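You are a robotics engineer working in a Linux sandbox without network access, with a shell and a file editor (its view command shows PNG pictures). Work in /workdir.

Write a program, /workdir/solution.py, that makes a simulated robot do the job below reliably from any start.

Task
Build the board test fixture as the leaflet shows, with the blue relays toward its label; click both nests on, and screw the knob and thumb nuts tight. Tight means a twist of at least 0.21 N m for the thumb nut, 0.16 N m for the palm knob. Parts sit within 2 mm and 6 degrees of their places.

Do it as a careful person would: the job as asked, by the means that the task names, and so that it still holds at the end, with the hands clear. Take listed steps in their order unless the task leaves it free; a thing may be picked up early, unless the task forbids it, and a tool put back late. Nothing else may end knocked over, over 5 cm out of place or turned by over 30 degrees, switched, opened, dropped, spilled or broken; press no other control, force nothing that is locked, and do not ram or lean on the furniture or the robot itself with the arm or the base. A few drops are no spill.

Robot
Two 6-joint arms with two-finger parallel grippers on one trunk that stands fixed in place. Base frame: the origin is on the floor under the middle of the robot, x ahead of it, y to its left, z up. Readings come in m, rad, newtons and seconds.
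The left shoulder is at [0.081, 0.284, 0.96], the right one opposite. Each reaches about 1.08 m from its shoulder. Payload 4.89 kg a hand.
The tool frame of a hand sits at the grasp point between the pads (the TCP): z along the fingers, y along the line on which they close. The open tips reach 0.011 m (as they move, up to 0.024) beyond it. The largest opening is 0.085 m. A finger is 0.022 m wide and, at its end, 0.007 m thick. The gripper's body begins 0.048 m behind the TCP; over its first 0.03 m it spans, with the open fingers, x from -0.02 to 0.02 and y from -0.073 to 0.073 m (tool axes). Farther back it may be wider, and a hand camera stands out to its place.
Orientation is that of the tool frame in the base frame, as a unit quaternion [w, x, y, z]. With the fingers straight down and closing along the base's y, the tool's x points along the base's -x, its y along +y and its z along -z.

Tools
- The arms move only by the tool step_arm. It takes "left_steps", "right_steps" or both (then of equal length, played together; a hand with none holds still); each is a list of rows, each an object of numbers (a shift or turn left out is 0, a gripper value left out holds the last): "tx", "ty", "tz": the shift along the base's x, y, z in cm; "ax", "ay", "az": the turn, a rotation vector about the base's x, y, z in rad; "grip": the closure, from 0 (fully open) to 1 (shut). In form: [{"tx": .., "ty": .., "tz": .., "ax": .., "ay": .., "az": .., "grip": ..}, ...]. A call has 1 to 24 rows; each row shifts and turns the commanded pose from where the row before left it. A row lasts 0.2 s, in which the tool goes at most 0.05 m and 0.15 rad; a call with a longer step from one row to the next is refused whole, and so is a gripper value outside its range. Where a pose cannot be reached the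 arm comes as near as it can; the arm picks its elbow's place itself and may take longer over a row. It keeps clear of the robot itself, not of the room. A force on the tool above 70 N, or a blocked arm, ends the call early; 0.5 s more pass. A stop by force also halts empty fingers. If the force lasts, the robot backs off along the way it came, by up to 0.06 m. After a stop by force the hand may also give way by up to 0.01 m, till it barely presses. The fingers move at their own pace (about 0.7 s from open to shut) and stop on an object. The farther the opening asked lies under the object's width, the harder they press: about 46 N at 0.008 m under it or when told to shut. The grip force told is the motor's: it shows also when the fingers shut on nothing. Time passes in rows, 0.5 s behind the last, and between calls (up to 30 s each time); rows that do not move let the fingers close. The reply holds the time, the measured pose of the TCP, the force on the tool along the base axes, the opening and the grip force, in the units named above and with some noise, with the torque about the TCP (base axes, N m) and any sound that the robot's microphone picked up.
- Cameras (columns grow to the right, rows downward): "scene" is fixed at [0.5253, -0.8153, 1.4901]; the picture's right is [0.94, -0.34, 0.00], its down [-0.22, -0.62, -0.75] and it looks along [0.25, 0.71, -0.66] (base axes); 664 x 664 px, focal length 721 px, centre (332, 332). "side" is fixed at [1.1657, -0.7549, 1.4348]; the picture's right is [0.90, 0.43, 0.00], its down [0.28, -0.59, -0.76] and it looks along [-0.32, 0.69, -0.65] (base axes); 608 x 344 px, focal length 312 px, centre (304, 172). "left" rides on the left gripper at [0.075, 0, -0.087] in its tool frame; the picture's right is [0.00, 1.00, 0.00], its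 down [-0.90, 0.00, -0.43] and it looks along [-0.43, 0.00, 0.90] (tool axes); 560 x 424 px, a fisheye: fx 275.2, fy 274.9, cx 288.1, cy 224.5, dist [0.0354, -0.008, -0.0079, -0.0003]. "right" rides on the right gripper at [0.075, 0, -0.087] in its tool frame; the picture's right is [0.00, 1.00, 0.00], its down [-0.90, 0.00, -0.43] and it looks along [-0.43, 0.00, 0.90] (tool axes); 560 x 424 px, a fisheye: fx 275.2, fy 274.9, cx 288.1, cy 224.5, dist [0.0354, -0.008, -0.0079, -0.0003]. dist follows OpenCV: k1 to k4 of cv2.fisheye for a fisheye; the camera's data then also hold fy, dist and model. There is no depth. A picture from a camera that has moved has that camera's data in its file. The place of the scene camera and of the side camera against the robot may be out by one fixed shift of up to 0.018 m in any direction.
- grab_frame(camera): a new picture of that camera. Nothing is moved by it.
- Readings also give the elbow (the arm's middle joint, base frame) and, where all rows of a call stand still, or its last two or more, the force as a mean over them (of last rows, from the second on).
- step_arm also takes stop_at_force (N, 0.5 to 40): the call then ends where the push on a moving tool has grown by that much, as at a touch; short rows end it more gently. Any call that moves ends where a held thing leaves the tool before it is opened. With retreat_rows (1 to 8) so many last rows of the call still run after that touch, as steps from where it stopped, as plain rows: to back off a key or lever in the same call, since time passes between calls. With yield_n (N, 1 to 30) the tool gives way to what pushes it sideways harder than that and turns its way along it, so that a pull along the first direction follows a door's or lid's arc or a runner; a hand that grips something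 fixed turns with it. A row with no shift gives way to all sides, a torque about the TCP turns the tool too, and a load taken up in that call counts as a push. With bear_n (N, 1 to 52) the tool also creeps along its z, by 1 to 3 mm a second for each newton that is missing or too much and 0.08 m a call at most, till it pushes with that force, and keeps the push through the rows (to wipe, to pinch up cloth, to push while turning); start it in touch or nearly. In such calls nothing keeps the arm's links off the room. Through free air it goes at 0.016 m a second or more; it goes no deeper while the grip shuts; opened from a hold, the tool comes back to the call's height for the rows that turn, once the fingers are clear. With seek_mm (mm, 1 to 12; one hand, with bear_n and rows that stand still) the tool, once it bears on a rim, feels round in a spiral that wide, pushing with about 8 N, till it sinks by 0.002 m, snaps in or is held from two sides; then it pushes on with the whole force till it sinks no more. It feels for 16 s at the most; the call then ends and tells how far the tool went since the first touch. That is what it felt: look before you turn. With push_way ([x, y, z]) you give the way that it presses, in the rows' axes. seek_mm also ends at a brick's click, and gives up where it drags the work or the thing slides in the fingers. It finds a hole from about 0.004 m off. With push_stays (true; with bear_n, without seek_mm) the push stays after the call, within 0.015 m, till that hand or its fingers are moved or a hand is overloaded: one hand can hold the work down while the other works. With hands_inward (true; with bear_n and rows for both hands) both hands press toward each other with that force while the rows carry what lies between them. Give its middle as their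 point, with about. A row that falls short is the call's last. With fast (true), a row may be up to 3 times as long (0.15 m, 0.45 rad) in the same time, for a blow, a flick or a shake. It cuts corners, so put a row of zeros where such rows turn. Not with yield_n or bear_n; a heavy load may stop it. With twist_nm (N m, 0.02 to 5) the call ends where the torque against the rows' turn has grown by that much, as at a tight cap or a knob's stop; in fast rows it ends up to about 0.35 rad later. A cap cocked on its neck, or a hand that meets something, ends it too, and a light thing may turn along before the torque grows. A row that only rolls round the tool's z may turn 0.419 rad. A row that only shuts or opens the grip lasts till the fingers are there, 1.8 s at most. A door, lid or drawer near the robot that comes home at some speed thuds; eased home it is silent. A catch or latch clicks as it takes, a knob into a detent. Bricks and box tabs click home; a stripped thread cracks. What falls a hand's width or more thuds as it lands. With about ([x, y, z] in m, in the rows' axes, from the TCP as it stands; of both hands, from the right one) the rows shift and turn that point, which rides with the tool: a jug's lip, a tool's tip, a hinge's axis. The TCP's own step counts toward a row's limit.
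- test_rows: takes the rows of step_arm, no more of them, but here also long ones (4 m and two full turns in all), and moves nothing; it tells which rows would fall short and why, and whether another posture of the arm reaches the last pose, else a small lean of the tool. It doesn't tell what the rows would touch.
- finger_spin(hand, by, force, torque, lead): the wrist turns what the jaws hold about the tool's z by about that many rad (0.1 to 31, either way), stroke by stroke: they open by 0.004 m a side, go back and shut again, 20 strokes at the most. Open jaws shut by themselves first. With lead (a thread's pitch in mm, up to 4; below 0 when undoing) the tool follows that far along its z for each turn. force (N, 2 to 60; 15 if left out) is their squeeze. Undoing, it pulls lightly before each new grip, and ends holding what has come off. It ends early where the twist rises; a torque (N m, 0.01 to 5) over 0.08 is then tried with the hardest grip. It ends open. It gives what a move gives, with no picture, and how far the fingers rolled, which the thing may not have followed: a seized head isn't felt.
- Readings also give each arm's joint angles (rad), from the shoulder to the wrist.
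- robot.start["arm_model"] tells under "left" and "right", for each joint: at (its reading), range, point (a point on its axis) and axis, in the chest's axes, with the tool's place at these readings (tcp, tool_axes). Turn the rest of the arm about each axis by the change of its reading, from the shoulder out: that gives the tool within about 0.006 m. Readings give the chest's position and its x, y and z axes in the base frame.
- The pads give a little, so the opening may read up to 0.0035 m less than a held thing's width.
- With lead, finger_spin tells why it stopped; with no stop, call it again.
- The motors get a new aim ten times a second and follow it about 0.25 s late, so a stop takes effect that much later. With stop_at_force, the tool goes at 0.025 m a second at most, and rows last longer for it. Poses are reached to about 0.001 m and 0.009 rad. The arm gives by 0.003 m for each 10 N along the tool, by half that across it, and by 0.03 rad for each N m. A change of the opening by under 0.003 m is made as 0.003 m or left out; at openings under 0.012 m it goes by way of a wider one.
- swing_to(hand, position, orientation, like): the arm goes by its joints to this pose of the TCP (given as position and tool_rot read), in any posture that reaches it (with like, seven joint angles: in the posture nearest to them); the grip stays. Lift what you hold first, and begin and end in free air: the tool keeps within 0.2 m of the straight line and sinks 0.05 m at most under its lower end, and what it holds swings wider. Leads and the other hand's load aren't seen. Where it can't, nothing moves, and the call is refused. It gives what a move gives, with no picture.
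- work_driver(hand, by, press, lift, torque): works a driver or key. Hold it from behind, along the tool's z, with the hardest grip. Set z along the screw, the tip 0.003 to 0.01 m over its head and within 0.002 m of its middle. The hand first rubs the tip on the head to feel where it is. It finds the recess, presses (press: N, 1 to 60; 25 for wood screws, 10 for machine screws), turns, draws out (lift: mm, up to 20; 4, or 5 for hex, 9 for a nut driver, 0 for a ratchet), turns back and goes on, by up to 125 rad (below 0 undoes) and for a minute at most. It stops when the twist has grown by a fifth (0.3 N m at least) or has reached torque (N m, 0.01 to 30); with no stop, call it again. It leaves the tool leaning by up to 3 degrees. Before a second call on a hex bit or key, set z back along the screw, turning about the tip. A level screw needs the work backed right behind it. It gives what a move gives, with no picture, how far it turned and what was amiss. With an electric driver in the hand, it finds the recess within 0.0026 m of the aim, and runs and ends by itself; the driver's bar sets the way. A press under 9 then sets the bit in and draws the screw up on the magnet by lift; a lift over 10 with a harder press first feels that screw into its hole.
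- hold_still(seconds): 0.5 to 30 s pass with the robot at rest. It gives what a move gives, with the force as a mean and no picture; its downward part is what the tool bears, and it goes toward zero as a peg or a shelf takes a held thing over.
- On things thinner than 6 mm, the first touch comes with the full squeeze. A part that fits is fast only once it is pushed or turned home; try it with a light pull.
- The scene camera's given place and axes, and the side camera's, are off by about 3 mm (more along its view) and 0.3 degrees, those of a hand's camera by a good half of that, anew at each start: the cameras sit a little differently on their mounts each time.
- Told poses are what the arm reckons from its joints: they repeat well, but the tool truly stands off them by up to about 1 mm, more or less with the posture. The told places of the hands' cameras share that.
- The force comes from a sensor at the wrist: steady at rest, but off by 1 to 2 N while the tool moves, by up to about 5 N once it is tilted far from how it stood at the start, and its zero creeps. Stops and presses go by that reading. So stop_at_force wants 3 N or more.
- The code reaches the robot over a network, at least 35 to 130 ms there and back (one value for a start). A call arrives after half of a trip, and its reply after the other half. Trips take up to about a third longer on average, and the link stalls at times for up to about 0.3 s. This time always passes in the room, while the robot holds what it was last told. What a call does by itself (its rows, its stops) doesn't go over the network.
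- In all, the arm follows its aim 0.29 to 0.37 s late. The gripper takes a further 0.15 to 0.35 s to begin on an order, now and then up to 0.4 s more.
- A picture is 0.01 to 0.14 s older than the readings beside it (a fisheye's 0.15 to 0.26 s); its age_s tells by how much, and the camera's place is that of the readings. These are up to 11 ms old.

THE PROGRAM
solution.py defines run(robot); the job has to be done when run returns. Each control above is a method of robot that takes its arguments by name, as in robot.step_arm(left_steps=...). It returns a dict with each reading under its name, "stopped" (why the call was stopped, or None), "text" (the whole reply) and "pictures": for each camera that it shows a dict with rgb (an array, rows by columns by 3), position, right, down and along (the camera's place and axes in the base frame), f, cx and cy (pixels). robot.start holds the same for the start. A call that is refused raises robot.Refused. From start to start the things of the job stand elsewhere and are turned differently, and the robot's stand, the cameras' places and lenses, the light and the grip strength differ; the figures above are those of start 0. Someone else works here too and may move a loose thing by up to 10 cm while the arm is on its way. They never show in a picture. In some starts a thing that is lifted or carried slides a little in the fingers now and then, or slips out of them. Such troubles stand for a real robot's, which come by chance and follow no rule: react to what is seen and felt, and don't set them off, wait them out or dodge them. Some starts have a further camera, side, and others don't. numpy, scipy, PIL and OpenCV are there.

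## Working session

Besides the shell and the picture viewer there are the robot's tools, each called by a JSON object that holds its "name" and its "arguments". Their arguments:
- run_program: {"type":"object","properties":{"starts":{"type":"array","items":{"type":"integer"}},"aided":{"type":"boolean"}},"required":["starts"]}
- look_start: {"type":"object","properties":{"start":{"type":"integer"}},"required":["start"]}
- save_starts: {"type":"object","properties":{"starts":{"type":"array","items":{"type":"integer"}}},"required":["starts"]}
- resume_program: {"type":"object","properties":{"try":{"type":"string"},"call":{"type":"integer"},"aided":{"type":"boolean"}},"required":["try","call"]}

Start 0 reads:
time: 0.0
left_position: [0.5646, 0.3627, 1.0552]
left_tool_rot: [0.0, 0.0, 1.0, 0.0]
left_wrist_force: [0.0, 0.0, 0.0]
left_wrist_torque: [0.0, 0.0, 0.0]
left_gripper_width: 0.0851
left_grasp_force: 0.0
left_joint angles: [-0.155, 0.017, 0.0, 1.778, 1.796, 1.571, -0.155]
left_elbow: [0.069, 0.4141, 1.3852]
right_position: [0.5492, -0.1124, 1.04]
right_tool_rot: [0.0, 0.0, 1.0, 0.0]
right_wrist_force: [0.0, 0.0, 0.0]
right_wrist_torque: [0.0, 0.0, 0.0]
right_gripper_width: 0.0851
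right_grasp_force: 0.1
right_joint angles: [0.328, 0.194, 0.0, 1.623, 1.817, 1.571, 0.328]
right_elbow: [0.1349, -0.387, 1.3771]
chest position: [-0.0, 0.0002, 0.9601]
chest axes: [[1.0, -0.0002, 0.0], [0.0002, 1.0, 0.0], [0.0, 0.0, 1.0]]
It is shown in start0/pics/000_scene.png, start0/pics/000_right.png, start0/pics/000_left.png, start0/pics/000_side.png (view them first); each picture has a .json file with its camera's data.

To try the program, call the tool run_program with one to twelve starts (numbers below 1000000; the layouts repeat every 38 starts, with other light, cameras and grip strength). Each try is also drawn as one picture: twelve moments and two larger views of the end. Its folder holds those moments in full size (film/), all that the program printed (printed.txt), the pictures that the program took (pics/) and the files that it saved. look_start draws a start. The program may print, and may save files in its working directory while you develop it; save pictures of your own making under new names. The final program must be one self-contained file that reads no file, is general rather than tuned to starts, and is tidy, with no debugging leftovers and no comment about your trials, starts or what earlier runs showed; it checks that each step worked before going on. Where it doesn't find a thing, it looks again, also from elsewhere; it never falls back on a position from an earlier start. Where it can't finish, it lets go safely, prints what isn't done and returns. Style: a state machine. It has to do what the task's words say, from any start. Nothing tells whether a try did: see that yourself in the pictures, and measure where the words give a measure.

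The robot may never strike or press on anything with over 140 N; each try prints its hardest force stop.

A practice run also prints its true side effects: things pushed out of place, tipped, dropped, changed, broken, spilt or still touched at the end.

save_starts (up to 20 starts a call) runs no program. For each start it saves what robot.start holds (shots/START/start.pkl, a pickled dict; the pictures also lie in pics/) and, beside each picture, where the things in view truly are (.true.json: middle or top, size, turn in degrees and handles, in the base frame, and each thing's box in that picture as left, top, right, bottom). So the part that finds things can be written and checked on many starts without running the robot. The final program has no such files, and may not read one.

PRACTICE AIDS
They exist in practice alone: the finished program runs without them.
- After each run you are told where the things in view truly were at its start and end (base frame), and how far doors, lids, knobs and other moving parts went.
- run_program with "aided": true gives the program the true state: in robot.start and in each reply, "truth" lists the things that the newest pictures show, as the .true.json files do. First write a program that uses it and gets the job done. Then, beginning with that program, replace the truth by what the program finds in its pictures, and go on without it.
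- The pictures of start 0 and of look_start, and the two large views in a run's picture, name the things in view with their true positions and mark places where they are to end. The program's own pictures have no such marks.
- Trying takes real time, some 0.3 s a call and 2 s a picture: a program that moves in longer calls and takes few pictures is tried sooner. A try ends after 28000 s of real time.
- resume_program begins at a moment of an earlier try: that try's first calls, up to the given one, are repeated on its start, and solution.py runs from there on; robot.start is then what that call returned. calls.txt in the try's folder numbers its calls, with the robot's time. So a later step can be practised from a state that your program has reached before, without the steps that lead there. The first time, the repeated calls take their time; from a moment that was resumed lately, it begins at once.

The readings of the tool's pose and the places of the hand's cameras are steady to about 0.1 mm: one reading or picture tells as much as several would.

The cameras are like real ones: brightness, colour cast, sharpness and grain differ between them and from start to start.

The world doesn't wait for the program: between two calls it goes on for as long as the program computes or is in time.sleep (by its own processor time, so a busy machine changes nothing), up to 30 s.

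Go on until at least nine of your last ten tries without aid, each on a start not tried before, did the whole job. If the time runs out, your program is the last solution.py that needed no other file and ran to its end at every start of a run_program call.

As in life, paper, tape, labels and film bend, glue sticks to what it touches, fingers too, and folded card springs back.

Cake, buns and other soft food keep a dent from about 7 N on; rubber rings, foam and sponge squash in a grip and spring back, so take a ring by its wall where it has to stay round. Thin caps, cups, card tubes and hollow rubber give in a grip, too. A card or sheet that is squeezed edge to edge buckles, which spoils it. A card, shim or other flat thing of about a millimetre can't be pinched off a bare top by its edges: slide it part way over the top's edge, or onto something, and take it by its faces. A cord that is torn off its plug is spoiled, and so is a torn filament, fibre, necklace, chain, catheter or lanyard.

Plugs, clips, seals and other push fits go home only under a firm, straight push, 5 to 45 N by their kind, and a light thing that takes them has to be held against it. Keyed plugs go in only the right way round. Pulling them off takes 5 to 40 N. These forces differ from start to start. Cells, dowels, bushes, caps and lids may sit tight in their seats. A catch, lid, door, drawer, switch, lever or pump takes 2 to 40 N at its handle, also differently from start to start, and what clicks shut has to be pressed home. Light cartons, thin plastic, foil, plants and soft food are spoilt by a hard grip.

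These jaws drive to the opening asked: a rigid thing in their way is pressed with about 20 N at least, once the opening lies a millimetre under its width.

```bash
cd /workdir; ls -laR . | head -50; for f in start0/pics/*.json; do echo $f; cat $f; echo; done; nproc; free -g; python3 -c "import cv2,numpy,scipy;print(cv2.__version__,numpy.__version__,scipy.__version__)"
```

```text
.:
total 16
drwxr-xr-x  4 agent agent 4096 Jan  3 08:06 .
drwxr-xr-x 22 root  root  4096 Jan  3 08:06 ..
drwxr-xr-x  2 agent agent 4096 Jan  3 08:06 pics
drwxr-xr-x  3 agent agent 4096 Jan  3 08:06 start0

./pics:
total 8
drwxr-xr-x 2 agent agent 4096 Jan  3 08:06 .
drwxr-xr-x 4 agent agent 4096 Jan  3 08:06 ..

./start0:
total 12
drwxr-xr-x 3 agent agent 4096 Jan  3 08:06 .
drwxr-xr-x 4 agent agent 4096 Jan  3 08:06 ..
drwxr-xr-x 2 agent agent 4096 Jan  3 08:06 pics

./start0/pics:
total 1676
drwxr-xr-x 2 agent agent   4096 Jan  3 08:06 .
drwxr-xr-x 3 agent agent   4096 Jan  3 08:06 ..
-rw-r--r-- 1 agent agent    270 Jan  1  1970 000_left.json
-rw-r--r-- 1 agent agent 292073 Jan  1  1970 000_left.png
-rw-r--r-- 1 agent agent    274 Jan  1  1970 000_right.json
-rw-r--r-- 1 agent agent 382616 Jan  1  1970 000_right.png
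-rw-r--r-- 1 agent agent    199 Jan  1  1970 000_scene.json
-rw-r--r-- 1 agent agent 674972 Jan  1  1970 000_scene.png
-rw-r--r-- 1 agent agent    196 Jan  1  1970 000_side.json
-rw-r--r-- 1 agent agent 332562 Jan  1  1970 000_side.png
start0/pics/000_left.json
{"position": [0.4896, 0.3628, 1.1426], "right": [-0.0009, 1.0, -0.0011], "down": [0.9028, 0.0013, 0.43], "along": [0.43, -0.0007, -0.9028], "f": 275.2, "cx": 288.1, "cy": 224.5, "fy": 274.9, "dist": [0.0354, -0.008, -0.0079, -0.0003], "model": "fisheye", "age_s": 0.189}
start0/pics/000_right.json
{"position": [0.4747, -0.1127, 1.127], "right": [-0.0002, 1.0, -0.0003], "down": [0.9026, 0.0002, 0.4303], "along": [0.4303, -0.0001, -0.9026], "f": 275.2, "cx": 288.1, "cy": 224.5, "fy": 274.9, "dist": [0.0354, -0.008, -0.0079, -0.0003], "model": "fisheye", "age_s": 0.175}
start0/pics/000_scene.json
{"position": [0.5253, -0.8153, 1.4901], "right": [0.9412, -0.3378, 0.0], "down": [-0.2234, -0.6223, -0.7503], "along": [0.2535, 0.7061, -0.6611], "f": 720.8, "cx": 332.0, "cy": 332.0, "age_s": 0.033}
start0/pics/000_side.json
{"position": [1.1657, -0.7549, 1.4348], "right": [0.9047, 0.4261, 0.0], "down": [0.2783, -0.591, -0.7571], "along": [-0.3226, 0.685, -0.6533], "f": 312.1, "cx": 304.0, "cy": 172.0, "age_s": 0.044}
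2
               total        used        free      shared  buff/cache   available
Mem:               3           0           3           0           0           3
Swap:              0           0           0
4.12.0 2.3.5 1.16.1
```

View /workdir/start0/pics/000_scene.png

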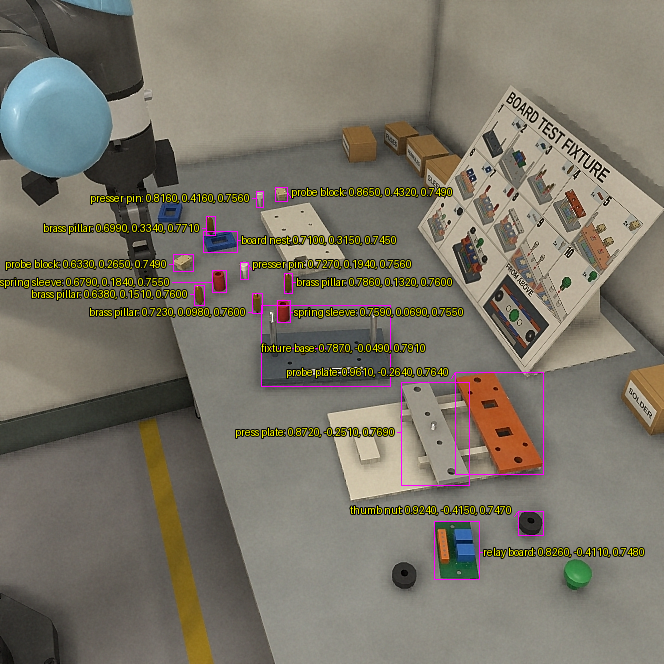

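View /workdir/start0/pics/000_right.png

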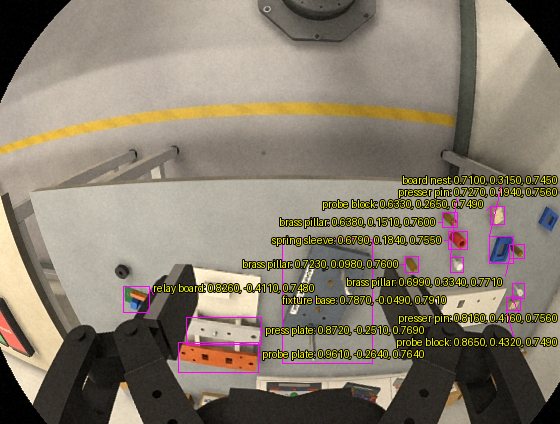

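View /workdir/start0/pics/000_left.png

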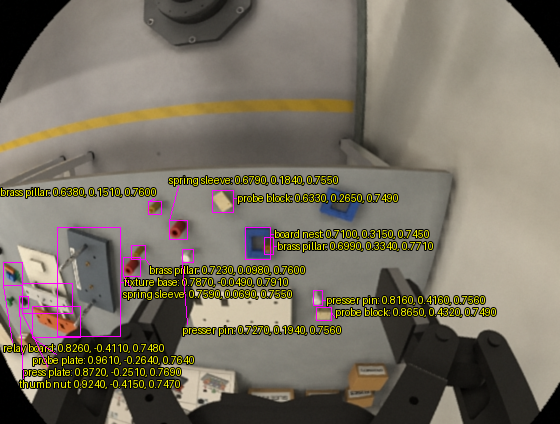

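View /workdir/start0/pics/000_side.png

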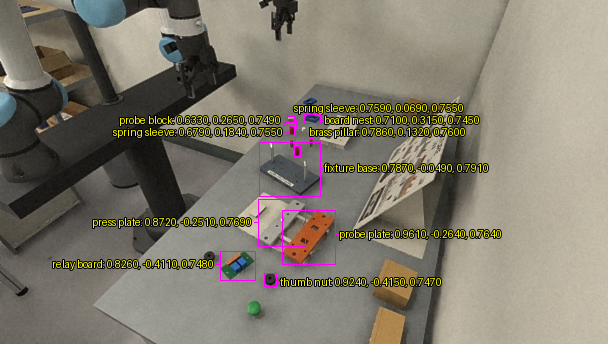

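{"name": "save_starts", "arguments": {"starts": [0,1,2,3,4,5,6,7,8,9,10,11,12,13,14,15,16,17,18,19]}}

```text
shots/0: start.pkl, pics/000_scene.true.json, pics/000_right.true.json, pics/000_left.true.json, pics/000_side.true.json
shots/1: start.pkl, pics/000_scene.true.json, pics/000_right.true.json, pics/000_left.true.json, pics/000_side.true.json
shots/2: start.pkl, pics/000_scene.true.json, pics/000_right.true.json, pics/000_left.true.json, pics/000_side.true.json
shots/3: start.pkl, pics/000_scene.true.json, pics/000_right.true.json, pics/000_left.true.json, pics/000_side.true.json
shots/4: start.pkl, pics/000_scene.true.json, pics/000_right.true.json, pics/000_left.true.json, pics/000_side.true.json
shots/5: start.pkl, pics/000_scene.true.json, pics/000_right.true.json, pics/000_left.true.json, pics/000_side.true.json
shots/6: start.pkl, pics/000_scene.true.json, pics/000_right.true.json, pics/000_left.true.json, pics/000_side.true.json
shots/7: start.pkl, pics/000_scene.true.json, pics/000_right.true.json, pics/000_left.true.json, pics/000_side.true.json
shots/8: start.pkl, pics/000_scene.true.json, pics/000_right.true.json, pics/000_left.true.json, pics/000_side.true.json
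shots/9: start.pkl, pics/000_scene.true.json, pics/000_right.true.json, pics/000_left.true.json, pics/000_side.true.json
shots/10: start.pkl, pics/000_scene.true.json, pics/000_right.true.json, pics/000_left.true.json, pics/000_side.true.json
shots/11: start.pkl, pics/000_scene.true.json, pics/000_right.true.json, pics/000_left.true.json, pics/000_side.true.json
shots/12: start.pkl, pics/000_scene.true.json, pics/000_right.true.json, pics/000_left.true.json, pics/000_side.true.json
shots/13: start.pkl, pics/000_scene.true.json, pics/000_right.true.json, pics/000_left.true.json, pics/000_side.true.json
shots/14: start.pkl, pics/000_scene.true.json, pics/000_right.true.json, pics/000_left.true.json, pics/000_side.true.json
shots/15: start.pkl, pics/000_scene.true.json, pics/000_right.true.json, pics/000_left.true.json, pics/000_side.true.json
shots/16: start.pkl, pics/000_scene.true.json, pics/000_right.true.json, pics/000_left.true.json, pics/000_side.true.json
shots/17: start.pkl, pics/000_scene.true.json, pics/000_right.true.json, pics/000_left.true.json, pics/000_side.true.json
shots/18: start.pkl, pics/000_scene.true.json, pics/000_right.true.json, pics/000_left.true.json, pics/000_side.true.json
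shots/19: start.pkl, pics/000_scene.true.json, pics/000_right.true.json, pics/000_left.true.json, pics/000_side.true.json
```

```bash
cd /workdir; ls -R shots/0; python3 -c "
import json,pickle
for c in ['scene','left','right','side']:
    d=json.load(open(f'shots/0/pics/000_{c}.true.json'))
    print(c, type(d))
    for t in (d if isinstance(d,list) else d.items()): print(t)
s=pickle.load(open('shots/0/start.pkl','rb'))
for k,v in s.items():
    if k=='pictures':
        for c,p in v.items(): print(c,{a:(b if a!='rgb' else b.shape) for a,b in p.items()})
    else: print(k,repr(v))
"
```

```text
shots/0:
pics
start.pkl

shots/0/pics:
000_left.json
000_left.png
000_left.true.json
000_right.json
000_right.png
000_right.true.json
000_scene.json
000_scene.png
000_scene.true.json
000_side.json
000_side.png
000_side.true.json
scene <class 'dict'>
('time_s', 0.0)
('things', [{'name': 'fixture base', 'centre': [0.787, -0.049, 0.791], 'size': [0.19, 0.1, 0.103], 'yaw': -16.0, 'tilt': 0, 'foot_top_z': [0.74, 0.843], 'box': [261, 305, 390, 386]}, {'name': 'relay board', 'centre': [0.826, -0.411, 0.748], 'size': [0.076, 0.044, 0.017], 'yaw': 70.0, 'tilt': 0, 'foot_top_z': [0.74, 0.757], 'box': [434, 521, 479, 579]}, {'name': 'brass pillar', 'centre': [0.699, 0.334, 0.771], 'size': [0.014, 0.012, 0.04], 'yaw': -49.0, 'tilt': 0, 'foot_top_z': [0.751, 0.791], 'box': [206, 216, 215, 235]}, {'name': 'brass pillar', 'centre': [0.786, 0.132, 0.76], 'size': [0.014, 0.012, 0.04], 'yaw': -132.0, 'tilt': 0, 'foot_top_z': [0.74, 0.78], 'box': [284, 273, 292, 293]}, {'name': 'brass pillar', 'centre': [0.723, 0.098, 0.76], 'size': [0.014, 0.012, 0.04], 'yaw': 93.0, 'tilt': 0, 'foot_top_z': [0.74, 0.78], 'box': [252, 293, 262, 313]}, {'name': 'brass pillar', 'centre': [0.638, 0.151, 0.76], 'size':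 [0.014, 0.012, 0.04], 'yaw': 19.0, 'tilt': 0, 'foot_top_z': [0.74, 0.78], 'box': [194, 285, 204, 305]}, {'name': 'probe plate', 'centre': [0.961, -0.264, 0.764], 'size': [0.17, 0.058, 0.008], 'yaw': -98.0, 'tilt': 0, 'foot_top_z': [0.76, 0.768], 'box': [455, 372, 543, 474]}, {'name': 'press plate', 'centre': [0.872, -0.251, 0.769], 'size': [0.17, 0.04, 0.019], 'yaw': -98.0, 'tilt': 0, 'foot_top_z': [0.76, 0.779], 'box': [401, 382, 469, 485]}, {'name': 'probe block', 'centre': [0.633, 0.265, 0.749], 'size': [0.02, 0.028, 0.018], 'yaw': 123.0, 'tilt': 0, 'foot_top_z': [0.74, 0.757], 'box': [173, 254, 193, 271]}, {'name': 'spring sleeve', 'centre': [0.759, 0.069, 0.755], 'size': [0.02, 0.02, 0.03], 'yaw': -101.0, 'tilt': 0, 'foot_top_z': [0.74, 0.77], 'box': [277, 300, 290, 322]}, {'name': 'presser pin', 'centre': [0.816, 0.416, 0.756], 'size': [0.014, 0.014, 0.032], 'yaw': -131.0, 'tilt': 0, 'foot_top_z': [0.74, 0.772], 'box': [256, 191, 263, 207]}, {'name': 'probe block', 'centre': [0.865, 0.432, 0.749], 'size': [0.02, 0.028, 0.018], 'yaw': -3.0, 'tilt': 0, 'foot_top_z': [0.74, 0.757], 'box': [275, 187, 287, 201]}, {'name': 'spring sleeve', 'centre': [0.679, 0.184, 0.755], 'size': [0.02, 0.02, 0.03], 'yaw': 175.0, 'tilt': 0, 'foot_top_z': [0.74, 0.77], 'box': [212, 270, 226, 292]}, {'name': 'presser pin', 'centre': [0.727, 0.194, 0.756], 'size': [0.014, 0.014, 0.032], 'yaw': 142.0, 'tilt': 0, 'foot_top_z': [0.74, 0.772], 'box': [240, 262, 248, 279]}, {'name': 'board nest', 'centre': [0.71, 0.315, 0.745], 'size': [0.04, 0.054, 0.011], 'yaw': -90.0, 'tilt': 0, 'foot_top_z': [0.74, 0.751], 'box': [203, 231, 237, 252]}, {'name': 'thumb nut', 'centre': [0.924, -0.415, 0.747], 'size': [0.028, 0.028, 0.015], 'yaw': 111.0, 'tilt': 0, 'foot_top_z': [0.74, 0.755], 'box': [518, 511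, 543, 535]}])
left <class 'dict'>
('time_s', 0.0)
('things', [{'name': 'fixture base', 'centre': [0.787, -0.049, 0.791], 'size': [0.19, 0.1, 0.103], 'yaw': -16.0, 'tilt': 0, 'foot_top_z': [0.74, 0.843], 'box': [57, 227, 120, 336]}, {'name': 'relay board', 'centre': [0.826, -0.411, 0.748], 'size': [0.076, 0.044, 0.017], 'yaw': 70.0, 'tilt': 0, 'foot_top_z': [0.74, 0.757], 'box': [3, 262, 22, 285]}, {'name': 'brass pillar', 'centre': [0.699, 0.334, 0.771], 'size': [0.014, 0.012, 0.04], 'yaw': -49.0, 'tilt': 0, 'foot_top_z': [0.751, 0.791], 'box': [264, 237, 273, 254]}, {'name': 'brass pillar', 'centre': [0.786, 0.132, 0.76], 'size': [0.014, 0.012, 0.04], 'yaw': -132.0, 'tilt': 0, 'foot_top_z': [0.74, 0.78]}, {'name': 'brass pillar', 'centre': [0.723, 0.098, 0.76], 'size': [0.014, 0.012, 0.04], 'yaw': 93.0, 'tilt': 0, 'foot_top_z': [0.74, 0.78], 'box': [131, 245, 145, 259]}, {'name': 'brass pillar', 'centre': [0.638, 0.151, 0.76], 'size': [0.014, 0.012, 0.04], 'yaw': 19.0, 'tilt': 0, 'foot_top_z': [0.74, 0.78], 'box': [148, 201, 161, 214]}, {'name': 'probe plate', 'centre': [0.961, -0.264, 0.764], 'size': [0.17, 0.058, 0.008], 'yaw': -98.0, 'tilt': 0, 'foot_top_z': [0.76, 0.768], 'box': [32, 306, 80, 337]}, {'name': 'press plate', 'centre': [0.872, -0.251, 0.769], 'size': [0.17, 0.04, 0.019], 'yaw': -98.0, 'tilt': 0, 'foot_top_z': [0.76, 0.779], 'box': [22, 283, 72, 313]}, {'name': 'probe block', 'centre': [0.633, 0.265, 0.749], 'size': [0.02, 0.028, 0.018], 'yaw': 123.0, 'tilt': 0, 'foot_top_z': [0.74, 0.757], 'box': [212, 190, 233, 212]}, {'name': 'spring sleeve', 'centre': [0.759, 0.069, 0.755], 'size': [0.02, 0.02, 0.03], 'yaw': -101.0, 'tilt': 0, 'foot_top_z': [0.74, 0.77], 'box': [123, 257, 140, 276]}, {'name': 'presser pin', 'centre': [0.816, 0.416, 0.756], 'size':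 [0.014, 0.014, 0.032], 'yaw': -131.0, 'tilt': 0, 'foot_top_z': [0.74, 0.772], 'box': [313, 290, 322, 305]}, {'name': 'probe block', 'centre': [0.865, 0.432, 0.749], 'size': [0.02, 0.028, 0.018], 'yaw': -3.0, 'tilt': 0, 'foot_top_z': [0.74, 0.757], 'box': [316, 307, 331, 320]}, {'name': 'spring sleeve', 'centre': [0.679, 0.184, 0.755], 'size': [0.02, 0.02, 0.03], 'yaw': 175.0, 'tilt': 0, 'foot_top_z': [0.74, 0.77], 'box': [169, 220, 187, 239]}, {'name': 'presser pin', 'centre': [0.727, 0.194, 0.756], 'size': [0.014, 0.014, 0.032], 'yaw': 142.0, 'tilt': 0, 'foot_top_z': [0.74, 0.772], 'box': [182, 249, 193, 262]}, {'name': 'board nest', 'centre': [0.71, 0.315, 0.745], 'size': [0.04, 0.054, 0.011], 'yaw': -90.0, 'tilt': 0, 'foot_top_z': [0.74, 0.751], 'box': [245, 227, 270, 259]}, {'name': 'thumb nut', 'centre': [0.924, -0.415, 0.747], 'size': [0.028, 0.028, 0.015], 'yaw': 111.0, 'tilt': 0, 'foot_top_z': [0.74, 0.755], 'box': [19, 296, 28, 308]}])
right <class 'dict'>
('time_s', 0.0)
('things', [{'name': 'fixture base', 'centre': [0.787, -0.049, 0.791], 'size': [0.19, 0.1, 0.103], 'yaw': -16.0, 'tilt': 0, 'foot_top_z': [0.74, 0.843], 'box': [282, 239, 372, 363]}, {'name': 'relay board', 'centre': [0.826, -0.411, 0.748], 'size': [0.076, 0.044, 0.017], 'yaw': 70.0, 'tilt': 0, 'foot_top_z': [0.74, 0.757], 'box': [123, 286, 149, 312]}, {'name': 'brass pillar', 'centre': [0.699, 0.334, 0.771], 'size': [0.014, 0.012, 0.04], 'yaw': -49.0, 'tilt': 0, 'foot_top_z': [0.751, 0.791], 'box': [509, 244, 524, 258]}, {'name': 'brass pillar', 'centre': [0.786, 0.132, 0.76], 'size': [0.014, 0.012, 0.04], 'yaw': -132.0, 'tilt': 0, 'foot_top_z': [0.74, 0.78]}, {'name': 'brass pillar', 'centre': [0.723, 0.098, 0.76], 'size': [0.014, 0.012, 0.04], 'yaw': 93.0, 'tilt': 0, 'foot_top_z': [0.74, 0.78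], 'box': [405, 256, 418, 272]}, {'name': 'brass pillar', 'centre': [0.638, 0.151, 0.76], 'size': [0.014, 0.012, 0.04], 'yaw': 19.0, 'tilt': 0, 'foot_top_z': [0.74, 0.78], 'box': [442, 212, 457, 227]}, {'name': 'probe plate', 'centre': [0.961, -0.264, 0.764], 'size': [0.17, 0.058, 0.008], 'yaw': -98.0, 'tilt': 0, 'foot_top_z': [0.76, 0.768], 'box': [178, 342, 258, 372]}, {'name': 'press plate', 'centre': [0.872, -0.251, 0.769], 'size': [0.17, 0.04, 0.019], 'yaw': -98.0, 'tilt': 0, 'foot_top_z': [0.76, 0.779], 'box': [186, 317, 261, 344]}, {'name': 'probe block', 'centre': [0.633, 0.265, 0.749], 'size': [0.02, 0.028, 0.018], 'yaw': 123.0, 'tilt': 0, 'foot_top_z': [0.74, 0.757], 'box': [490, 206, 504, 224]}, {'name': 'spring sleeve', 'centre': [0.759, 0.069, 0.755], 'size': [0.02, 0.02, 0.03], 'yaw': -101.0, 'tilt': 0, 'foot_top_z': [0.74, 0.77]}, {'name': 'presser pin', 'centre': [0.816, 0.416, 0.756], 'size': [0.014, 0.014, 0.032], 'yaw': -131.0, 'tilt': 0, 'foot_top_z': [0.74, 0.772], 'box': [512, 283, 524, 298]}, {'name': 'probe block', 'centre': [0.865, 0.432, 0.749], 'size': [0.02, 0.028, 0.018], 'yaw': -3.0, 'tilt': 0, 'foot_top_z': [0.74, 0.757], 'box': [506, 297, 520, 310]}, {'name': 'spring sleeve', 'centre': [0.679, 0.184, 0.755], 'size': [0.02, 0.02, 0.03], 'yaw': 175.0, 'tilt': 0, 'foot_top_z': [0.74, 0.77], 'box': [448, 231, 467, 249]}, {'name': 'presser pin', 'centre': [0.727, 0.194, 0.756], 'size': [0.014, 0.014, 0.032], 'yaw': 142.0, 'tilt': 0, 'foot_top_z': [0.74, 0.772], 'box': [450, 257, 463, 272]}, {'name': 'board nest', 'centre': [0.71, 0.315, 0.745], 'size': [0.04, 0.054, 0.011], 'yaw': -90.0, 'tilt': 0, 'foot_top_z': [0.74, 0.751], 'box': [489, 236, 513, 263]}, {'name': 'thumb nut', 'centre': [0.924, -0.415, 0.747], 'size': [0.028, 0.028, 0.015], 'yaw':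 111.0, 'tilt': 0, 'foot_top_z': [0.74, 0.755]}])
side <class 'dict'>
('time_s', 0.0)
('things', [{'name': 'fixture base', 'centre': [0.787, -0.049, 0.791], 'size': [0.19, 0.1, 0.103], 'yaw': -16.0, 'tilt': 0, 'foot_top_z': [0.74, 0.843], 'box': [259, 142, 320, 196]}, {'name': 'relay board', 'centre': [0.826, -0.411, 0.748], 'size': [0.076, 0.044, 0.017], 'yaw': 70.0, 'tilt': 0, 'foot_top_z': [0.74, 0.757], 'box': [220, 251, 255, 280]}, {'name': 'brass pillar', 'centre': [0.699, 0.334, 0.771], 'size': [0.014, 0.012, 0.04], 'yaw': -49.0, 'tilt': 0, 'foot_top_z': [0.751, 0.791]}, {'name': 'brass pillar', 'centre': [0.786, 0.132, 0.76], 'size': [0.014, 0.012, 0.04], 'yaw': -132.0, 'tilt': 0, 'foot_top_z': [0.74, 0.78], 'box': [309, 138, 313, 147]}, {'name': 'brass pillar', 'centre': [0.723, 0.098, 0.76], 'size': [0.014, 0.012, 0.04], 'yaw': 93.0, 'tilt': 0, 'foot_top_z': [0.74, 0.78]}, {'name': 'brass pillar', 'centre': [0.638, 0.151, 0.76], 'size': [0.014, 0.012, 0.04], 'yaw': 19.0, 'tilt': 0, 'foot_top_z': [0.74, 0.78]}, {'name': 'probe plate', 'centre': [0.961, -0.264, 0.764], 'size': [0.17, 0.058, 0.008], 'yaw': -98.0, 'tilt': 0, 'foot_top_z': [0.76, 0.768], 'box': [282, 210, 335, 264]}, {'name': 'press plate', 'centre': [0.872, -0.251, 0.769], 'size': [0.17, 0.04, 0.019], 'yaw': -98.0, 'tilt': 0, 'foot_top_z': [0.76, 0.779], 'box': [258, 199, 305, 246]}, {'name': 'probe block', 'centre': [0.633, 0.265, 0.749], 'size': [0.02, 0.028, 0.018], 'yaw': 123.0, 'tilt': 0, 'foot_top_z': [0.74, 0.757], 'box': [287, 116, 294, 122]}, {'name': 'spring sleeve', 'centre': [0.759, 0.069, 0.755], 'size': [0.02, 0.02, 0.03], 'yaw': -101.0, 'tilt': 0, 'foot_top_z': [0.74, 0.77], 'box': [294, 146, 300, 156]}, {'name': 'presser pin', 'centre': [0.816, 0.416, 0.756], 'size': [0.014, 0.014,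 0.032], 'yaw': -131.0, 'tilt': 0, 'foot_top_z': [0.74, 0.772]}, {'name': 'probe block', 'centre': [0.865, 0.432, 0.749], 'size': [0.02, 0.028, 0.018], 'yaw': -3.0, 'tilt': 0, 'foot_top_z': [0.74, 0.757]}, {'name': 'spring sleeve', 'centre': [0.679, 0.184, 0.755], 'size': [0.02, 0.02, 0.03], 'yaw': 175.0, 'tilt': 0, 'foot_top_z': [0.74, 0.77], 'box': [289, 126, 294, 135]}, {'name': 'presser pin', 'centre': [0.727, 0.194, 0.756], 'size': [0.014, 0.014, 0.032], 'yaw': 142.0, 'tilt': 0, 'foot_top_z': [0.74, 0.772]}, {'name': 'board nest', 'centre': [0.71, 0.315, 0.745], 'size': [0.04, 0.054, 0.011], 'yaw': -90.0, 'tilt': 0, 'foot_top_z': [0.74, 0.751], 'box': [304, 114, 320, 123]}, {'name': 'thumb nut', 'centre': [0.924, -0.415, 0.747], 'size': [0.028, 0.028, 0.015], 'yaw': 111.0, 'tilt': 0, 'foot_top_z': [0.74, 0.755], 'box': [264, 273, 276, 286]}])
stopped None
text 'time: 0.0\nleft_position: [0.5646, 0.3627, 1.0552]\nleft_tool_rot: [0.0, 0.0, 1.0, 0.0]\nleft_wrist_force: [0.0, 0.0, 0.0]\nleft_wrist_torque: [0.0, 0.0, 0.0]\nleft_gripper_width: 0.0851\nleft_grasp_force: 0.0\nleft_joint angles: [-0.155, 0.017, 0.0, 1.778, 1.796, 1.571, -0.155]\nleft_elbow: [0.069, 0.4141, 1.3852]\nright_position: [0.5492, -0.1124, 1.04]\nright_tool_rot: [0.0, 0.0, 1.0, 0.0]\nright_wrist_force: [0.0, 0.0, 0.0]\nright_wrist_torque: [0.0, 0.0, 0.0]\nright_gripper_width: 0.0851\nright_grasp_force: 0.1\nright_joint angles: [0.328, 0.194, 0.0, 1.623, 1.817, 1.571, 0.328]\nright_elbow: [0.1349, -0.387, 1.3771]\nchest position: [-0.0, 0.0002, 0.9601]\nchest axes: [[1.0, -0.0002, 0.0], [0.0002, 1.0, 0.0], [0.0, 0.0, 1.0]]'
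time 0.0
left_position [0.5646, 0.3627, 1.0552]
left_tool_rot [0.0, 0.0, 1.0, 0.0]
left_wrist_force [0.0, 0.0, 0.0]
left_wrist_torque [0.0, 0.0, 0.0]
left_gripper_width 0.0851
left_grasp_force 0.0
left_joint angles [-0.155, 0.017, 0.0, 1.778, 1.796, 1.571, -0.155]
left_elbow [0.069, 0.4141, 1.3852]
right_position [0.5492, -0.1124, 1.04]
right_tool_rot [0.0, 0.0, 1.0, 0.0]
right_wrist_force [0.0, 0.0, 0.0]
right_wrist_torque [0.0, 0.0, 0.0]
right_gripper_width 0.0851
right_grasp_force 0.1
right_joint angles [0.328, 0.194, 0.0, 1.623, 1.817, 1.571, 0.328]
right_elbow [0.1349, -0.387, 1.3771]
chest position [-0.0, 0.0002, 0.9601]
chest axes [[1.0, -0.0002, 0.0], [0.0002, 1.0, 0.0], [0.0, 0.0, 1.0]]
scene {'position': array([ 0.5253, -0.8153,  1.4901]), 'right': array([ 0.9412, -0.3378,  0.    ]), 'down': array([-0.2234, -0.6223, -0.7503]), 'along': array([ 0.2535,  0.7061, -0.6611]), 'f': 720.8, 'cx': 332.0, 'cy': 332.0, 'age_s': 0.033, 'rgb': (664, 664, 3)}
right {'position': array([ 0.4747, -0.1127,  1.127 ]), 'right': array([-2.e-04,  1.e+00, -3.e-04]), 'down': array([9.026e-01, 2.000e-04, 4.303e-01]), 'along': array([ 4.303e-01, -1.000e-04, -9.026e-01]), 'f': 275.2, 'cx': 288.1, 'cy': 224.5, 'fy': 274.9, 'dist': array([ 0.0354, -0.008 , -0.0079, -0.0003]), 'model': 'fisheye', 'age_s': 0.175, 'rgb': (424, 560, 3)}
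left {'position': array([0.4896, 0.3628, 1.1426]), 'right': array([-9.0e-04,  1.0e+00, -1.1e-03]), 'down': array([0.9028, 0.0013, 0.43  ]), 'along': array([ 4.300e-01, -7.000e-04, -9.028e-01]), 'f': 275.2, 'cx': 288.1, 'cy': 224.5, 'fy': 274.9, 'dist': array([ 0.0354, -0.008 , -0.0079, -0.0003]), 'model': 'fisheye', 'age_s': 0.189, 'rgb': (424, 560, 3)}
side {'position': array([ 1.1657, -0.7549,  1.4348]), 'right': array([0.9047, 0.4261, 0.    ]), 'down': array([ 0.2783, -0.591 , -0.7571]), 'along': array([-0.3226,  0.685 , -0.6533]), 'f': 312.1, 'cx': 304.0, 'cy': 172.0, 'age_s': 0.044, 'rgb': (344, 608, 3)}
arm_model {'left': {'at': [-0.15464, 0.0178, 0.0, 1.77867, 1.79664, 1.57062, -0.15464], 'range': [[-2.96706, 2.96706], [-1.65806, 1.95477], [0.0, 0.0], [0.03491, 2.86234], [-1.15192, 4.76475], [-2.96706, 2.96706], [-3.05433, 3.05433]], 'point': [[0.06, 0.42, 0.0], [0.0813, 0.2836, 0.0], [0.0813, 0.2836, 0.0], [0.0686, 0.4143, 0.4249], [0.4461, 0.4731, 0.3372], [0.4656, 0.3476, 0.3372], [0.5644, 0.363, 0.2372]], 'axis': [[0.0, 0.0, -1.0], [-0.154, 0.9881, 0.0], [0.0, 0.0, 0.0], [-0.154, 0.9881, 0.0], [0.154, -0.9881, 0.0], [0.9881, 0.154, 0.0], [0.0, 0.0002, 1.0]], 'slides': [False, False, False, False, False, False, False], 'tcp': [0.5644, 0.363, 0.0951], 'tool_axes': [[-1.0, -0.0001, 0.0], [-0.0001, 1.0, -0.0002], [0.0, -0.0002, -1.0]]}, 'right': {'at': [0.3276, 0.19356, 0.0, 1.62246, 1.81636, 1.57027, 0.32777], 'range': [[-2.96706, 2.96706], [-1.65806, 1.95477], [0.0, 0.0], [0.03491, 2.86234], [-1.15192, 4.76475], [-2.96706, 2.96706], [-3.05433, 3.05433]], 'point': [[0.06, -0.42, 0.0], [0.0156, -0.2893, 0.0], [0.0156, -0.2893, 0.0], [0.1352, -0.3871, 0.4171], [0.4952, -0.2647, 0.3219], [0.4544, -0.1445, 0.3219], [0.5491, -0.1123, 0.2219]], 'axis': [[0.0, 0.0, 1.0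], [-0.3217, 0.9468, 0.0], [0.0, 0.0, 0.0], [-0.3217, 0.9468, 0.0], [0.3217, -0.9468, 0.0], [-0.9468, -0.3217, -0.0004], [0.0002, 0.0006, -1.0]], 'slides': [False, False, False, False, False, False, False], 'tcp': [0.5491, -0.1122, 0.0799], 'tool_axes': [[-1.0, 0.0003, -0.0002], [0.0003, 1.0, 0.0006], [0.0002, 0.0006, -1.0]]}}
```

{"name": "save_starts", "arguments": {"starts": [20,21,22,23,24,25,26,27,28,29,30,31,32,33,34,35,36,37,38,39]}}

```text
shots/20: start.pkl, pics/000_scene.true.json, pics/000_right.true.json, pics/000_left.true.json, pics/000_side.true.json
shots/21: start.pkl, pics/000_scene.true.json, pics/000_right.true.json, pics/000_left.true.json, pics/000_side.true.json
shots/22: start.pkl, pics/000_scene.true.json, pics/000_right.true.json, pics/000_left.true.json, pics/000_side.true.json
shots/23: start.pkl, pics/000_scene.true.json, pics/000_right.true.json, pics/000_left.true.json, pics/000_side.true.json
shots/24: start.pkl, pics/000_scene.true.json, pics/000_right.true.json, pics/000_left.true.json, pics/000_side.true.json
shots/25: start.pkl, pics/000_scene.true.json, pics/000_right.true.json, pics/000_left.true.json, pics/000_side.true.json
shots/26: start.pkl, pics/000_scene.true.json, pics/000_right.true.json, pics/000_left.true.json, pics/000_side.true.json
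shots/27: start.pkl, pics/000_scene.true.json, pics/000_right.true.json, pics/000_left.true.json, pics/000_side.true.json
shots/28: start.pkl, pics/000_scene.true.json, pics/000_right.true.json, pics/000_left.true.json, pics/000_side.true.json
shots/29: start.pkl, pics/000_scene.true.json, pics/000_right.true.json, pics/000_left.true.json, pics/000_side.true.json
shots/30: start.pkl, pics/000_scene.true.json, pics/000_right.true.json, pics/000_left.true.json, pics/000_side.true.json
shots/31: start.pkl, pics/000_scene.true.json, pics/000_right.true.json, pics/000_left.true.json, pics/000_side.true.json
shots/32: start.pkl, pics/000_scene.true.json, pics/000_right.true.json, pics/000_left.true.json, pics/000_side.true.json
shots/33: start.pkl, pics/000_scene.true.json, pics/000_right.true.json, pics/000_left.true.json, pics/000_side.true.json
shots/34: start.pkl, pics/000_scene.true.json, pics/000_right.true.json, pics/000_left.true.json, pics/000_side.true.json
shots/35: start.pkl, pics/000_scene.true.json, pics/000_right.true.json, pics/000_left.true.json, pics/000_side.true.json
shots/36: start.pkl, pics/000_scene.true.json, pics/000_right.true.json, pics/000_left.true.json, pics/000_side.true.json
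shots/37: start.pkl, pics/000_scene.true.json, pics/000_right.true.json, pics/000_left.true.json, pics/000_side.true.json
shots/38: start.pkl, pics/000_scene.true.json, pics/000_right.true.json, pics/000_left.true.json, pics/000_side.true.json
shots/39: start.pkl, pics/000_scene.true.json, pics/000_right.true.json, pics/000_left.true.json, pics/000_side.true.json
```

```bash
cd /workdir; mkdir -p dev v; cat > dev/mont.py <<'E'
import pickle,cv2,numpy as np,sys
def load(i): return pickle.load(open(f'/workdir/shots/{i}/start.pkl','rb'))
if __name__=='__main__':
    for k in range(0,36,6):
        ims=[]
        for i in range(k,k+6):
            im=load(i)['pictures']['scene']['rgb'].copy()
            im=cv2.resize(im,(664,664))
            cv2.putText(im,str(i),(10,40),0,1.2,(255,255,0),2)
            ims.append(im)
        M=np.vstack([np.hstack(ims[:3]),np.hstack(ims[3:])])
        cv2.imwrite(f'/workdir/v/scene{k}.png',M[...,::-1])
    for i in range(40):
        s=load(i);print(i,{c:(p['rgb'].shape[:2],p['f'],np.round(p['position'],2).tolist()) for c,p in s['pictures'].items()},s['chest position'])
E
python3 dev/mont.py; python3 -c "
import sys;sys.path.insert(0,'dev')
from mont import *
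im=load(0)['pictures']['scene']['rgb']
cv2.imwrite('v/a.png',cv2.resize(im[80:390,400:664],None,fx=4,fy=4,interpolation=cv2.INTER_CUBIC)[...,::-1])"
```

```text
0 {'scene': ((664, 664), 720.8, [0.53, -0.82, 1.49]), 'right': ((424, 560), 275.2, [0.47, -0.11, 1.13]), 'left': ((424, 560), 275.2, [0.49, 0.36, 1.14]), 'side': ((344, 608), 312.1, [1.17, -0.75, 1.43])} [-0.0, 0.0002, 0.9601]
1 {'scene': ((664, 664), 606.1, [1.1, 0.4, 1.72]), 'right': ((424, 560), 275.2, [0.54, -0.07, 1.08]), 'left': ((424, 560), 275.2, [0.52, 0.41, 1.14]), 'side': ((344, 608), 472.6, [0.13, 0.04, 2.16])} [-0.0001, 0.0001, 0.9599]
2 {'scene': ((664, 664), 852.3, [0.25, -1.06, 1.56]), 'right': ((424, 560), 275.2, [0.47, -0.14, 1.09]), 'left': ((424, 560), 275.2, [0.48, 0.24, 1.14]), 'side': ((344, 608), 387.0, [1.04, 0.38, 1.64])} [-0.0, -0.0, 0.9599]
3 {'scene': ((664, 664), 659.7, [1.0, -0.54, 1.7]), 'right': ((424, 560), 275.2, [0.48, -0.09, 1.09]), 'left': ((424, 560), 275.2, [0.43, 0.34, 1.14]), 'side': ((344, 608), 472.6, [0.05, -1.08, 2.23])} [-0.0001, 0.0001, 0.96]
4 {'scene': ((664, 664), 860.8, [0.45, -0.9, 1.91]), 'right': ((424, 560), 275.2, [0.47, -0.12, 1.15]), 'left': ((424, 560), 275.2, [0.51, 0.39, 1.18]), 'side': ((344, 608), 307.9, [1.11, -0.84, 1.44])} [0.0001, 0.0, 0.96]
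5 {'scene': ((664, 664), 854.5, [0.98, -0.97, 1.77]), 'right': ((424, 560), 275.2, [0.52, -0.14, 1.14]), 'left': ((424, 560), 275.2, [0.42, 0.27, 1.16]), 'side': ((344, 608), 386.0, [0.38, -0.69, 1.53])} [-0.0, -0.0, 0.9603]
6 {'scene': ((664, 664), 803.2, [0.95, -0.87, 1.81]), 'right': ((424, 560), 275.2, [0.47, -0.11, 1.1]), 'left': ((424, 560), 275.2, [0.52, 0.37, 1.17]), 'side': ((344, 608), 396.3, [0.32, -0.68, 1.49])} [-0.0001, -0.0001, 0.96]
7 {'scene': ((664, 664), 726.8, [1.05, 0.37, 1.66]), 'right': ((424, 560), 275.2, [0.57, -0.26, 1.12]), 'left': ((424, 560), 275.2, [0.54, 0.24, 1.17]), 'side': ((344, 608), 472.6, [0.24, -0.63, 1.94])} [0.0003, 0.0, 0.96]
8 {'scene': ((664, 664), 912.2, [-0.21, -0.82, 1.6]), 'right': ((424, 560), 275.2, [0.48, -0.08, 1.07]), 'left': ((424, 560), 275.2, [0.52, 0.47, 1.07]), 'side': ((344, 608), 344.2, [0.62, -0.85, 1.42])} [-0.0, -0.0001, 0.9599]
9 {'scene': ((664, 664), 912.2, [0.21, -1.13, 1.7]), 'right': ((424, 560), 275.2, [0.46, -0.18, 1.18]), 'left': ((424, 560), 275.2, [0.42, 0.26, 1.16]), 'side': ((344, 608), 457.1, [1.08, -1.15, 1.7])} [-0.0001, -0.0, 0.96]
10 {'scene': ((664, 664), 677.6, [0.62, -0.74, 1.52]), 'right': ((424, 560), 275.2, [0.55, -0.11, 1.1]), 'left': ((424, 560), 275.2, [0.59, 0.35, 1.11]), 'side': ((344, 608), 425.2, [0.39, 0.06, 1.81])} [-0.0001, 0.0002, 0.9599]
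11 {'scene': ((664, 664), 600.4, [1.12, 0.47, 1.67]), 'right': ((424, 560), 275.2, [0.49, -0.03, 1.11]), 'left': ((424, 560), 275.2, [0.36, 0.36, 1.11]), 'side': ((344, 608), 439.1, [0.53, -0.05, 1.89])} [0.0, -0.0003, 0.96]
12 {'scene': ((664, 664), 685.2, [0.48, -0.66, 1.6]), 'right': ((424, 560), 275.2, [0.48, -0.07, 1.15]), 'left': ((424, 560), 275.2, [0.41, 0.38, 1.15]), 'side': ((344, 608), 472.6, [0.84, -1.18, 2.14])} [0.0, -0.0001, 0.9599]
13 {'scene': ((664, 664), 912.2, [0.16, -1.12, 1.55]), 'right': ((424, 560), 275.2, [0.49, -0.19, 1.1]), 'left': ((424, 560), 275.2, [0.6, 0.34, 1.1]), 'side': ((344, 608), 436.2, [0.95, -0.86, 1.39])} [-0.0001, -0.0, 0.96]
14 {'scene': ((664, 664), 701.6, [0.41, -0.84, 1.57]), 'right': ((424, 560), 275.2, [0.48, -0.1, 1.12]), 'left': ((424, 560), 275.2, [0.5, 0.31, 1.09]), 'side': ((344, 608), 472.6, [-0.05, -1.13, 2.23])} [-0.0, -0.0, 0.9599]
15 {'scene': ((664, 664), 574.1, [1.11, 0.49, 1.72]), 'right': ((424, 560), 275.2, [0.49, -0.03, 1.13]), 'left': ((424, 560), 275.2, [0.44, 0.42, 1.14]), 'side': ((344, 608), 303.6, [0.58, -0.55, 1.72])} [0.0, 0.0001, 0.96]
16 {'scene': ((664, 664), 624.4, [0.72, -0.79, 1.54]), 'right': ((424, 560), 275.2, [0.45, -0.19, 1.16]), 'left': ((424, 560), 275.2, [0.44, 0.33, 1.11]), 'side': ((344, 608), 472.6, [0.26, -1.29, 2.03])} [0.0002, 0.0001, 0.9599]
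17 {'scene': ((664, 664), 770.9, [0.03, -0.7, 1.47]), 'right': ((424, 560), 275.2, [0.55, -0.15, 1.16]), 'left': ((424, 560), 275.2, [0.4, 0.29, 1.2]), 'side': ((344, 608), 472.6, [0.68, -1.11, 1.67])} [-0.0001, -0.0002, 0.96]
18 {'scene': ((664, 664), 589.2, [1.11, 0.38, 1.7]), 'right': ((424, 560), 275.2, [0.52, -0.14, 1.09]), 'left': ((424, 560), 275.2, [0.46, 0.39, 1.14]), 'side': ((344, 608), 472.6, [0.32, 0.5, 1.7])} [-0.0, -0.0001, 0.9598]
19 {'scene': ((664, 664), 823.1, [0.23, -1.11, 1.6]), 'right': ((424, 560), 275.2, [0.47, -0.14, 1.1]), 'left': ((424, 560), 275.2, [0.64, 0.37, 1.12]), 'side': ((344, 608), 331.9, [0.9, -0.69, 1.56])} [-0.0001, -0.0001, 0.9599]
20 {'scene': ((664, 664), 912.2, [-0.43, -0.74, 1.65]), 'right': ((424, 560), 275.2, [0.45, -0.34, 1.09]), 'left': ((424, 560), 275.2, [0.48, 0.06, 1.16]), 'side': ((344, 608), 422.9, [0.21, -1.21, 1.84])} [-0.0001, -0.0001, 0.96]
21 {'scene': ((664, 664), 912.2, [-0.32, -0.85, 1.69]), 'right': ((424, 560), 275.2, [0.54, -0.33, 1.12]), 'left': ((424, 560), 275.2, [0.55, 0.19, 1.15]), 'side': ((344, 608), 318.7, [0.44, -1.08, 1.49])} [0.0, 0.0, 0.9599]
22 {'scene': ((664, 664), 574.1, [1.02, -0.59, 1.63]), 'right': ((424, 560), 275.2, [0.61, -0.29, 1.07]), 'left': ((424, 560), 275.2, [0.58, 0.33, 1.14]), 'side': ((344, 608), 396.6, [0.46, 0.05, 1.89])} [0.0001, 0.0001, 0.96]
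23 {'scene': ((664, 664), 746.5, [0.71, -0.24, 2.25]), 'right': ((424, 560), 275.2, [0.49, -0.45, 1.09]), 'left': ((424, 560), 275.2, [0.51, 0.15, 1.11]), 'side': ((344, 608), 472.6, [-0.26, -0.6, 1.22])} [0.0, -0.0001, 0.9599]
24 {'scene': ((664, 664), 672.6, [0.58, -0.73, 1.4]), 'right': ((424, 560), 275.2, [0.48, -0.04, 1.11]), 'left': ((424, 560), 275.2, [0.47, 0.42, 1.17]), 'side': ((344, 608), 472.6, [-0.07, -1.14, 1.78])} [0.0001, -0.0003, 0.9599]
25 {'scene': ((664, 664), 896.5, [0.15, -1.09, 1.67]), 'right': ((424, 560), 275.2, [0.49, -0.21, 1.15]), 'left': ((424, 560), 275.2, [0.44, 0.23, 1.2]), 'side': ((344, 608), 415.4, [1.03, -1.18, 1.74])} [-0.0002, -0.0001, 0.9598]
26 {'scene': ((664, 664), 610.0, [0.96, -0.69, 1.53]), 'right': ((424, 560), 275.2, [0.46, -0.17, 1.1]), 'left': ((424, 560), 275.2, [0.38, 0.33, 1.11]), 'side': ((344, 608), 472.6, [0.31, -1.05, 1.75])} [0.0, -0.0001, 0.9601]
27 {'scene': ((664, 664), 613.6, [1.02, -0.5, 1.6]), 'right': ((424, 560), 275.2, [0.47, -0.12, 1.12]), 'left': ((424, 560), 275.2, [0.34, 0.38, 1.13]), 'side': ((344, 608), 403.1, [0.28, -0.7, 1.54])} [-0.0001, 0.0, 0.96]
28 {'scene': ((664, 664), 682.0, [0.43, 0.39, 1.7]), 'right': ((424, 560), 275.2, [0.46, -0.17, 1.18]), 'left': ((424, 560), 275.2, [0.44, 0.31, 1.08]), 'side': ((344, 608), 348.6, [1.08, 0.44, 1.68])} [-0.0002, 0.0002, 0.9599]
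29 {'scene': ((664, 664), 591.5, [1.13, -0.65, 1.56]), 'right': ((424, 560), 275.2, [0.54, -0.15, 1.07]), 'left': ((424, 560), 275.2, [0.55, 0.32, 1.15]), 'side': ((344, 608), 472.6, [0.46, 0.13, 1.82])} [-0.0, -0.0, 0.96]
30 {'scene': ((664, 664), 846.4, [1.06, -0.91, 1.84]), 'right': ((424, 560), 275.2, [0.48, -0.06, 1.09]), 'left': ((424, 560), 275.2, [0.46, 0.38, 1.17]), 'side': ((344, 608), 445.6, [0.18, 0.39, 1.67])} [-0.0, -0.0001, 0.96]
31 {'scene': ((664, 664), 645.8, [1.12, -0.6, 1.53]), 'right': ((424, 560), 275.2, [0.6, -0.22, 1.1]), 'left': ((424, 560), 275.2, [0.55, 0.37, 1.1]), 'side': ((344, 608), 472.6, [0.22, 0.0, 2.11])} [0.0001, -0.0001, 0.96]
32 {'scene': ((664, 664), 793.1, [0.91, -0.89, 1.81]), 'right': ((424, 560), 275.2, [0.48, -0.11, 1.2]), 'left': ((424, 560), 275.2, [0.4, 0.38, 1.2]), 'side': ((344, 608), 472.6, [0.03, -1.09, 2.08])} [-0.0, -0.0001, 0.9599]
33 {'scene': ((664, 664), 727.1, [0.91, 0.45, 1.7]), 'right': ((424, 560), 275.2, [0.56, -0.17, 1.13]), 'left': ((424, 560), 275.2, [0.42, 0.33, 1.13]), 'side': ((344, 608), 472.6, [0.12, -0.89, 2.31])} [0.0001, 0.0001, 0.9599]
34 {'scene': ((664, 664), 912.2, [0.4, -1.13, 1.69]), 'right': ((424, 560), 275.2, [0.5, -0.18, 1.16]), 'left': ((424, 560), 275.2, [0.48, 0.29, 1.16]), 'side': ((344, 608), 323.1, [1.08, -0.78, 1.49])} [0.0, 0.0001, 0.9599]
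35 {'scene': ((664, 664), 899.6, [0.08, -0.98, 1.57]), 'right': ((424, 560), 275.2, [0.55, -0.1, 1.08]), 'left': ((424, 560), 275.2, [0.43, 0.38, 1.12]), 'side': ((344, 608), 472.6, [0.98, -1.12, 1.57])} [0.0001, -0.0, 0.96]
36 {'scene': ((664, 664), 625.6, [1.16, -0.54, 1.59]), 'right': ((424, 560), 275.2, [0.55, -0.25, 1.09]), 'left': ((424, 560), 275.2, [0.61, 0.4, 1.12]), 'side': ((344, 608), 472.6, [0.57, 0.21, 1.8])} [0.0001, 0.0001, 0.9599]
37 {'scene': ((664, 664), 904.6, [0.18, -1.01, 1.69]), 'right': ((424, 560), 275.2, [0.48, -0.11, 1.12]), 'left': ((424, 560), 275.2, [0.52, 0.36, 1.18]), 'side': ((344, 608), 370.3, [0.88, 0.37, 1.66])} [-0.0, 0.0, 0.9599]
38 {'scene': ((664, 664), 848.1, [0.13, -0.94, 1.7]), 'right': ((424, 560), 275.2, [0.52, -0.15, 1.17]), 'left': ((424, 560), 275.2, [0.48, 0.34, 1.17]), 'side': ((344, 608), 442.2, [0.9, -0.84, 1.98])} [0.0001, 0.0001, 0.9601]
39 {'scene': ((664, 664), 808.9, [1.06, -0.92, 1.81]), 'right': ((424, 560), 275.2, [0.52, -0.05, 1.13]), 'left': ((424, 560), 275.2, [0.43, 0.32, 1.13]), 'side': ((344, 608), 414.7, [0.38, -0.69, 1.58])} [0.0001, 0.0001, 0.9598]
```

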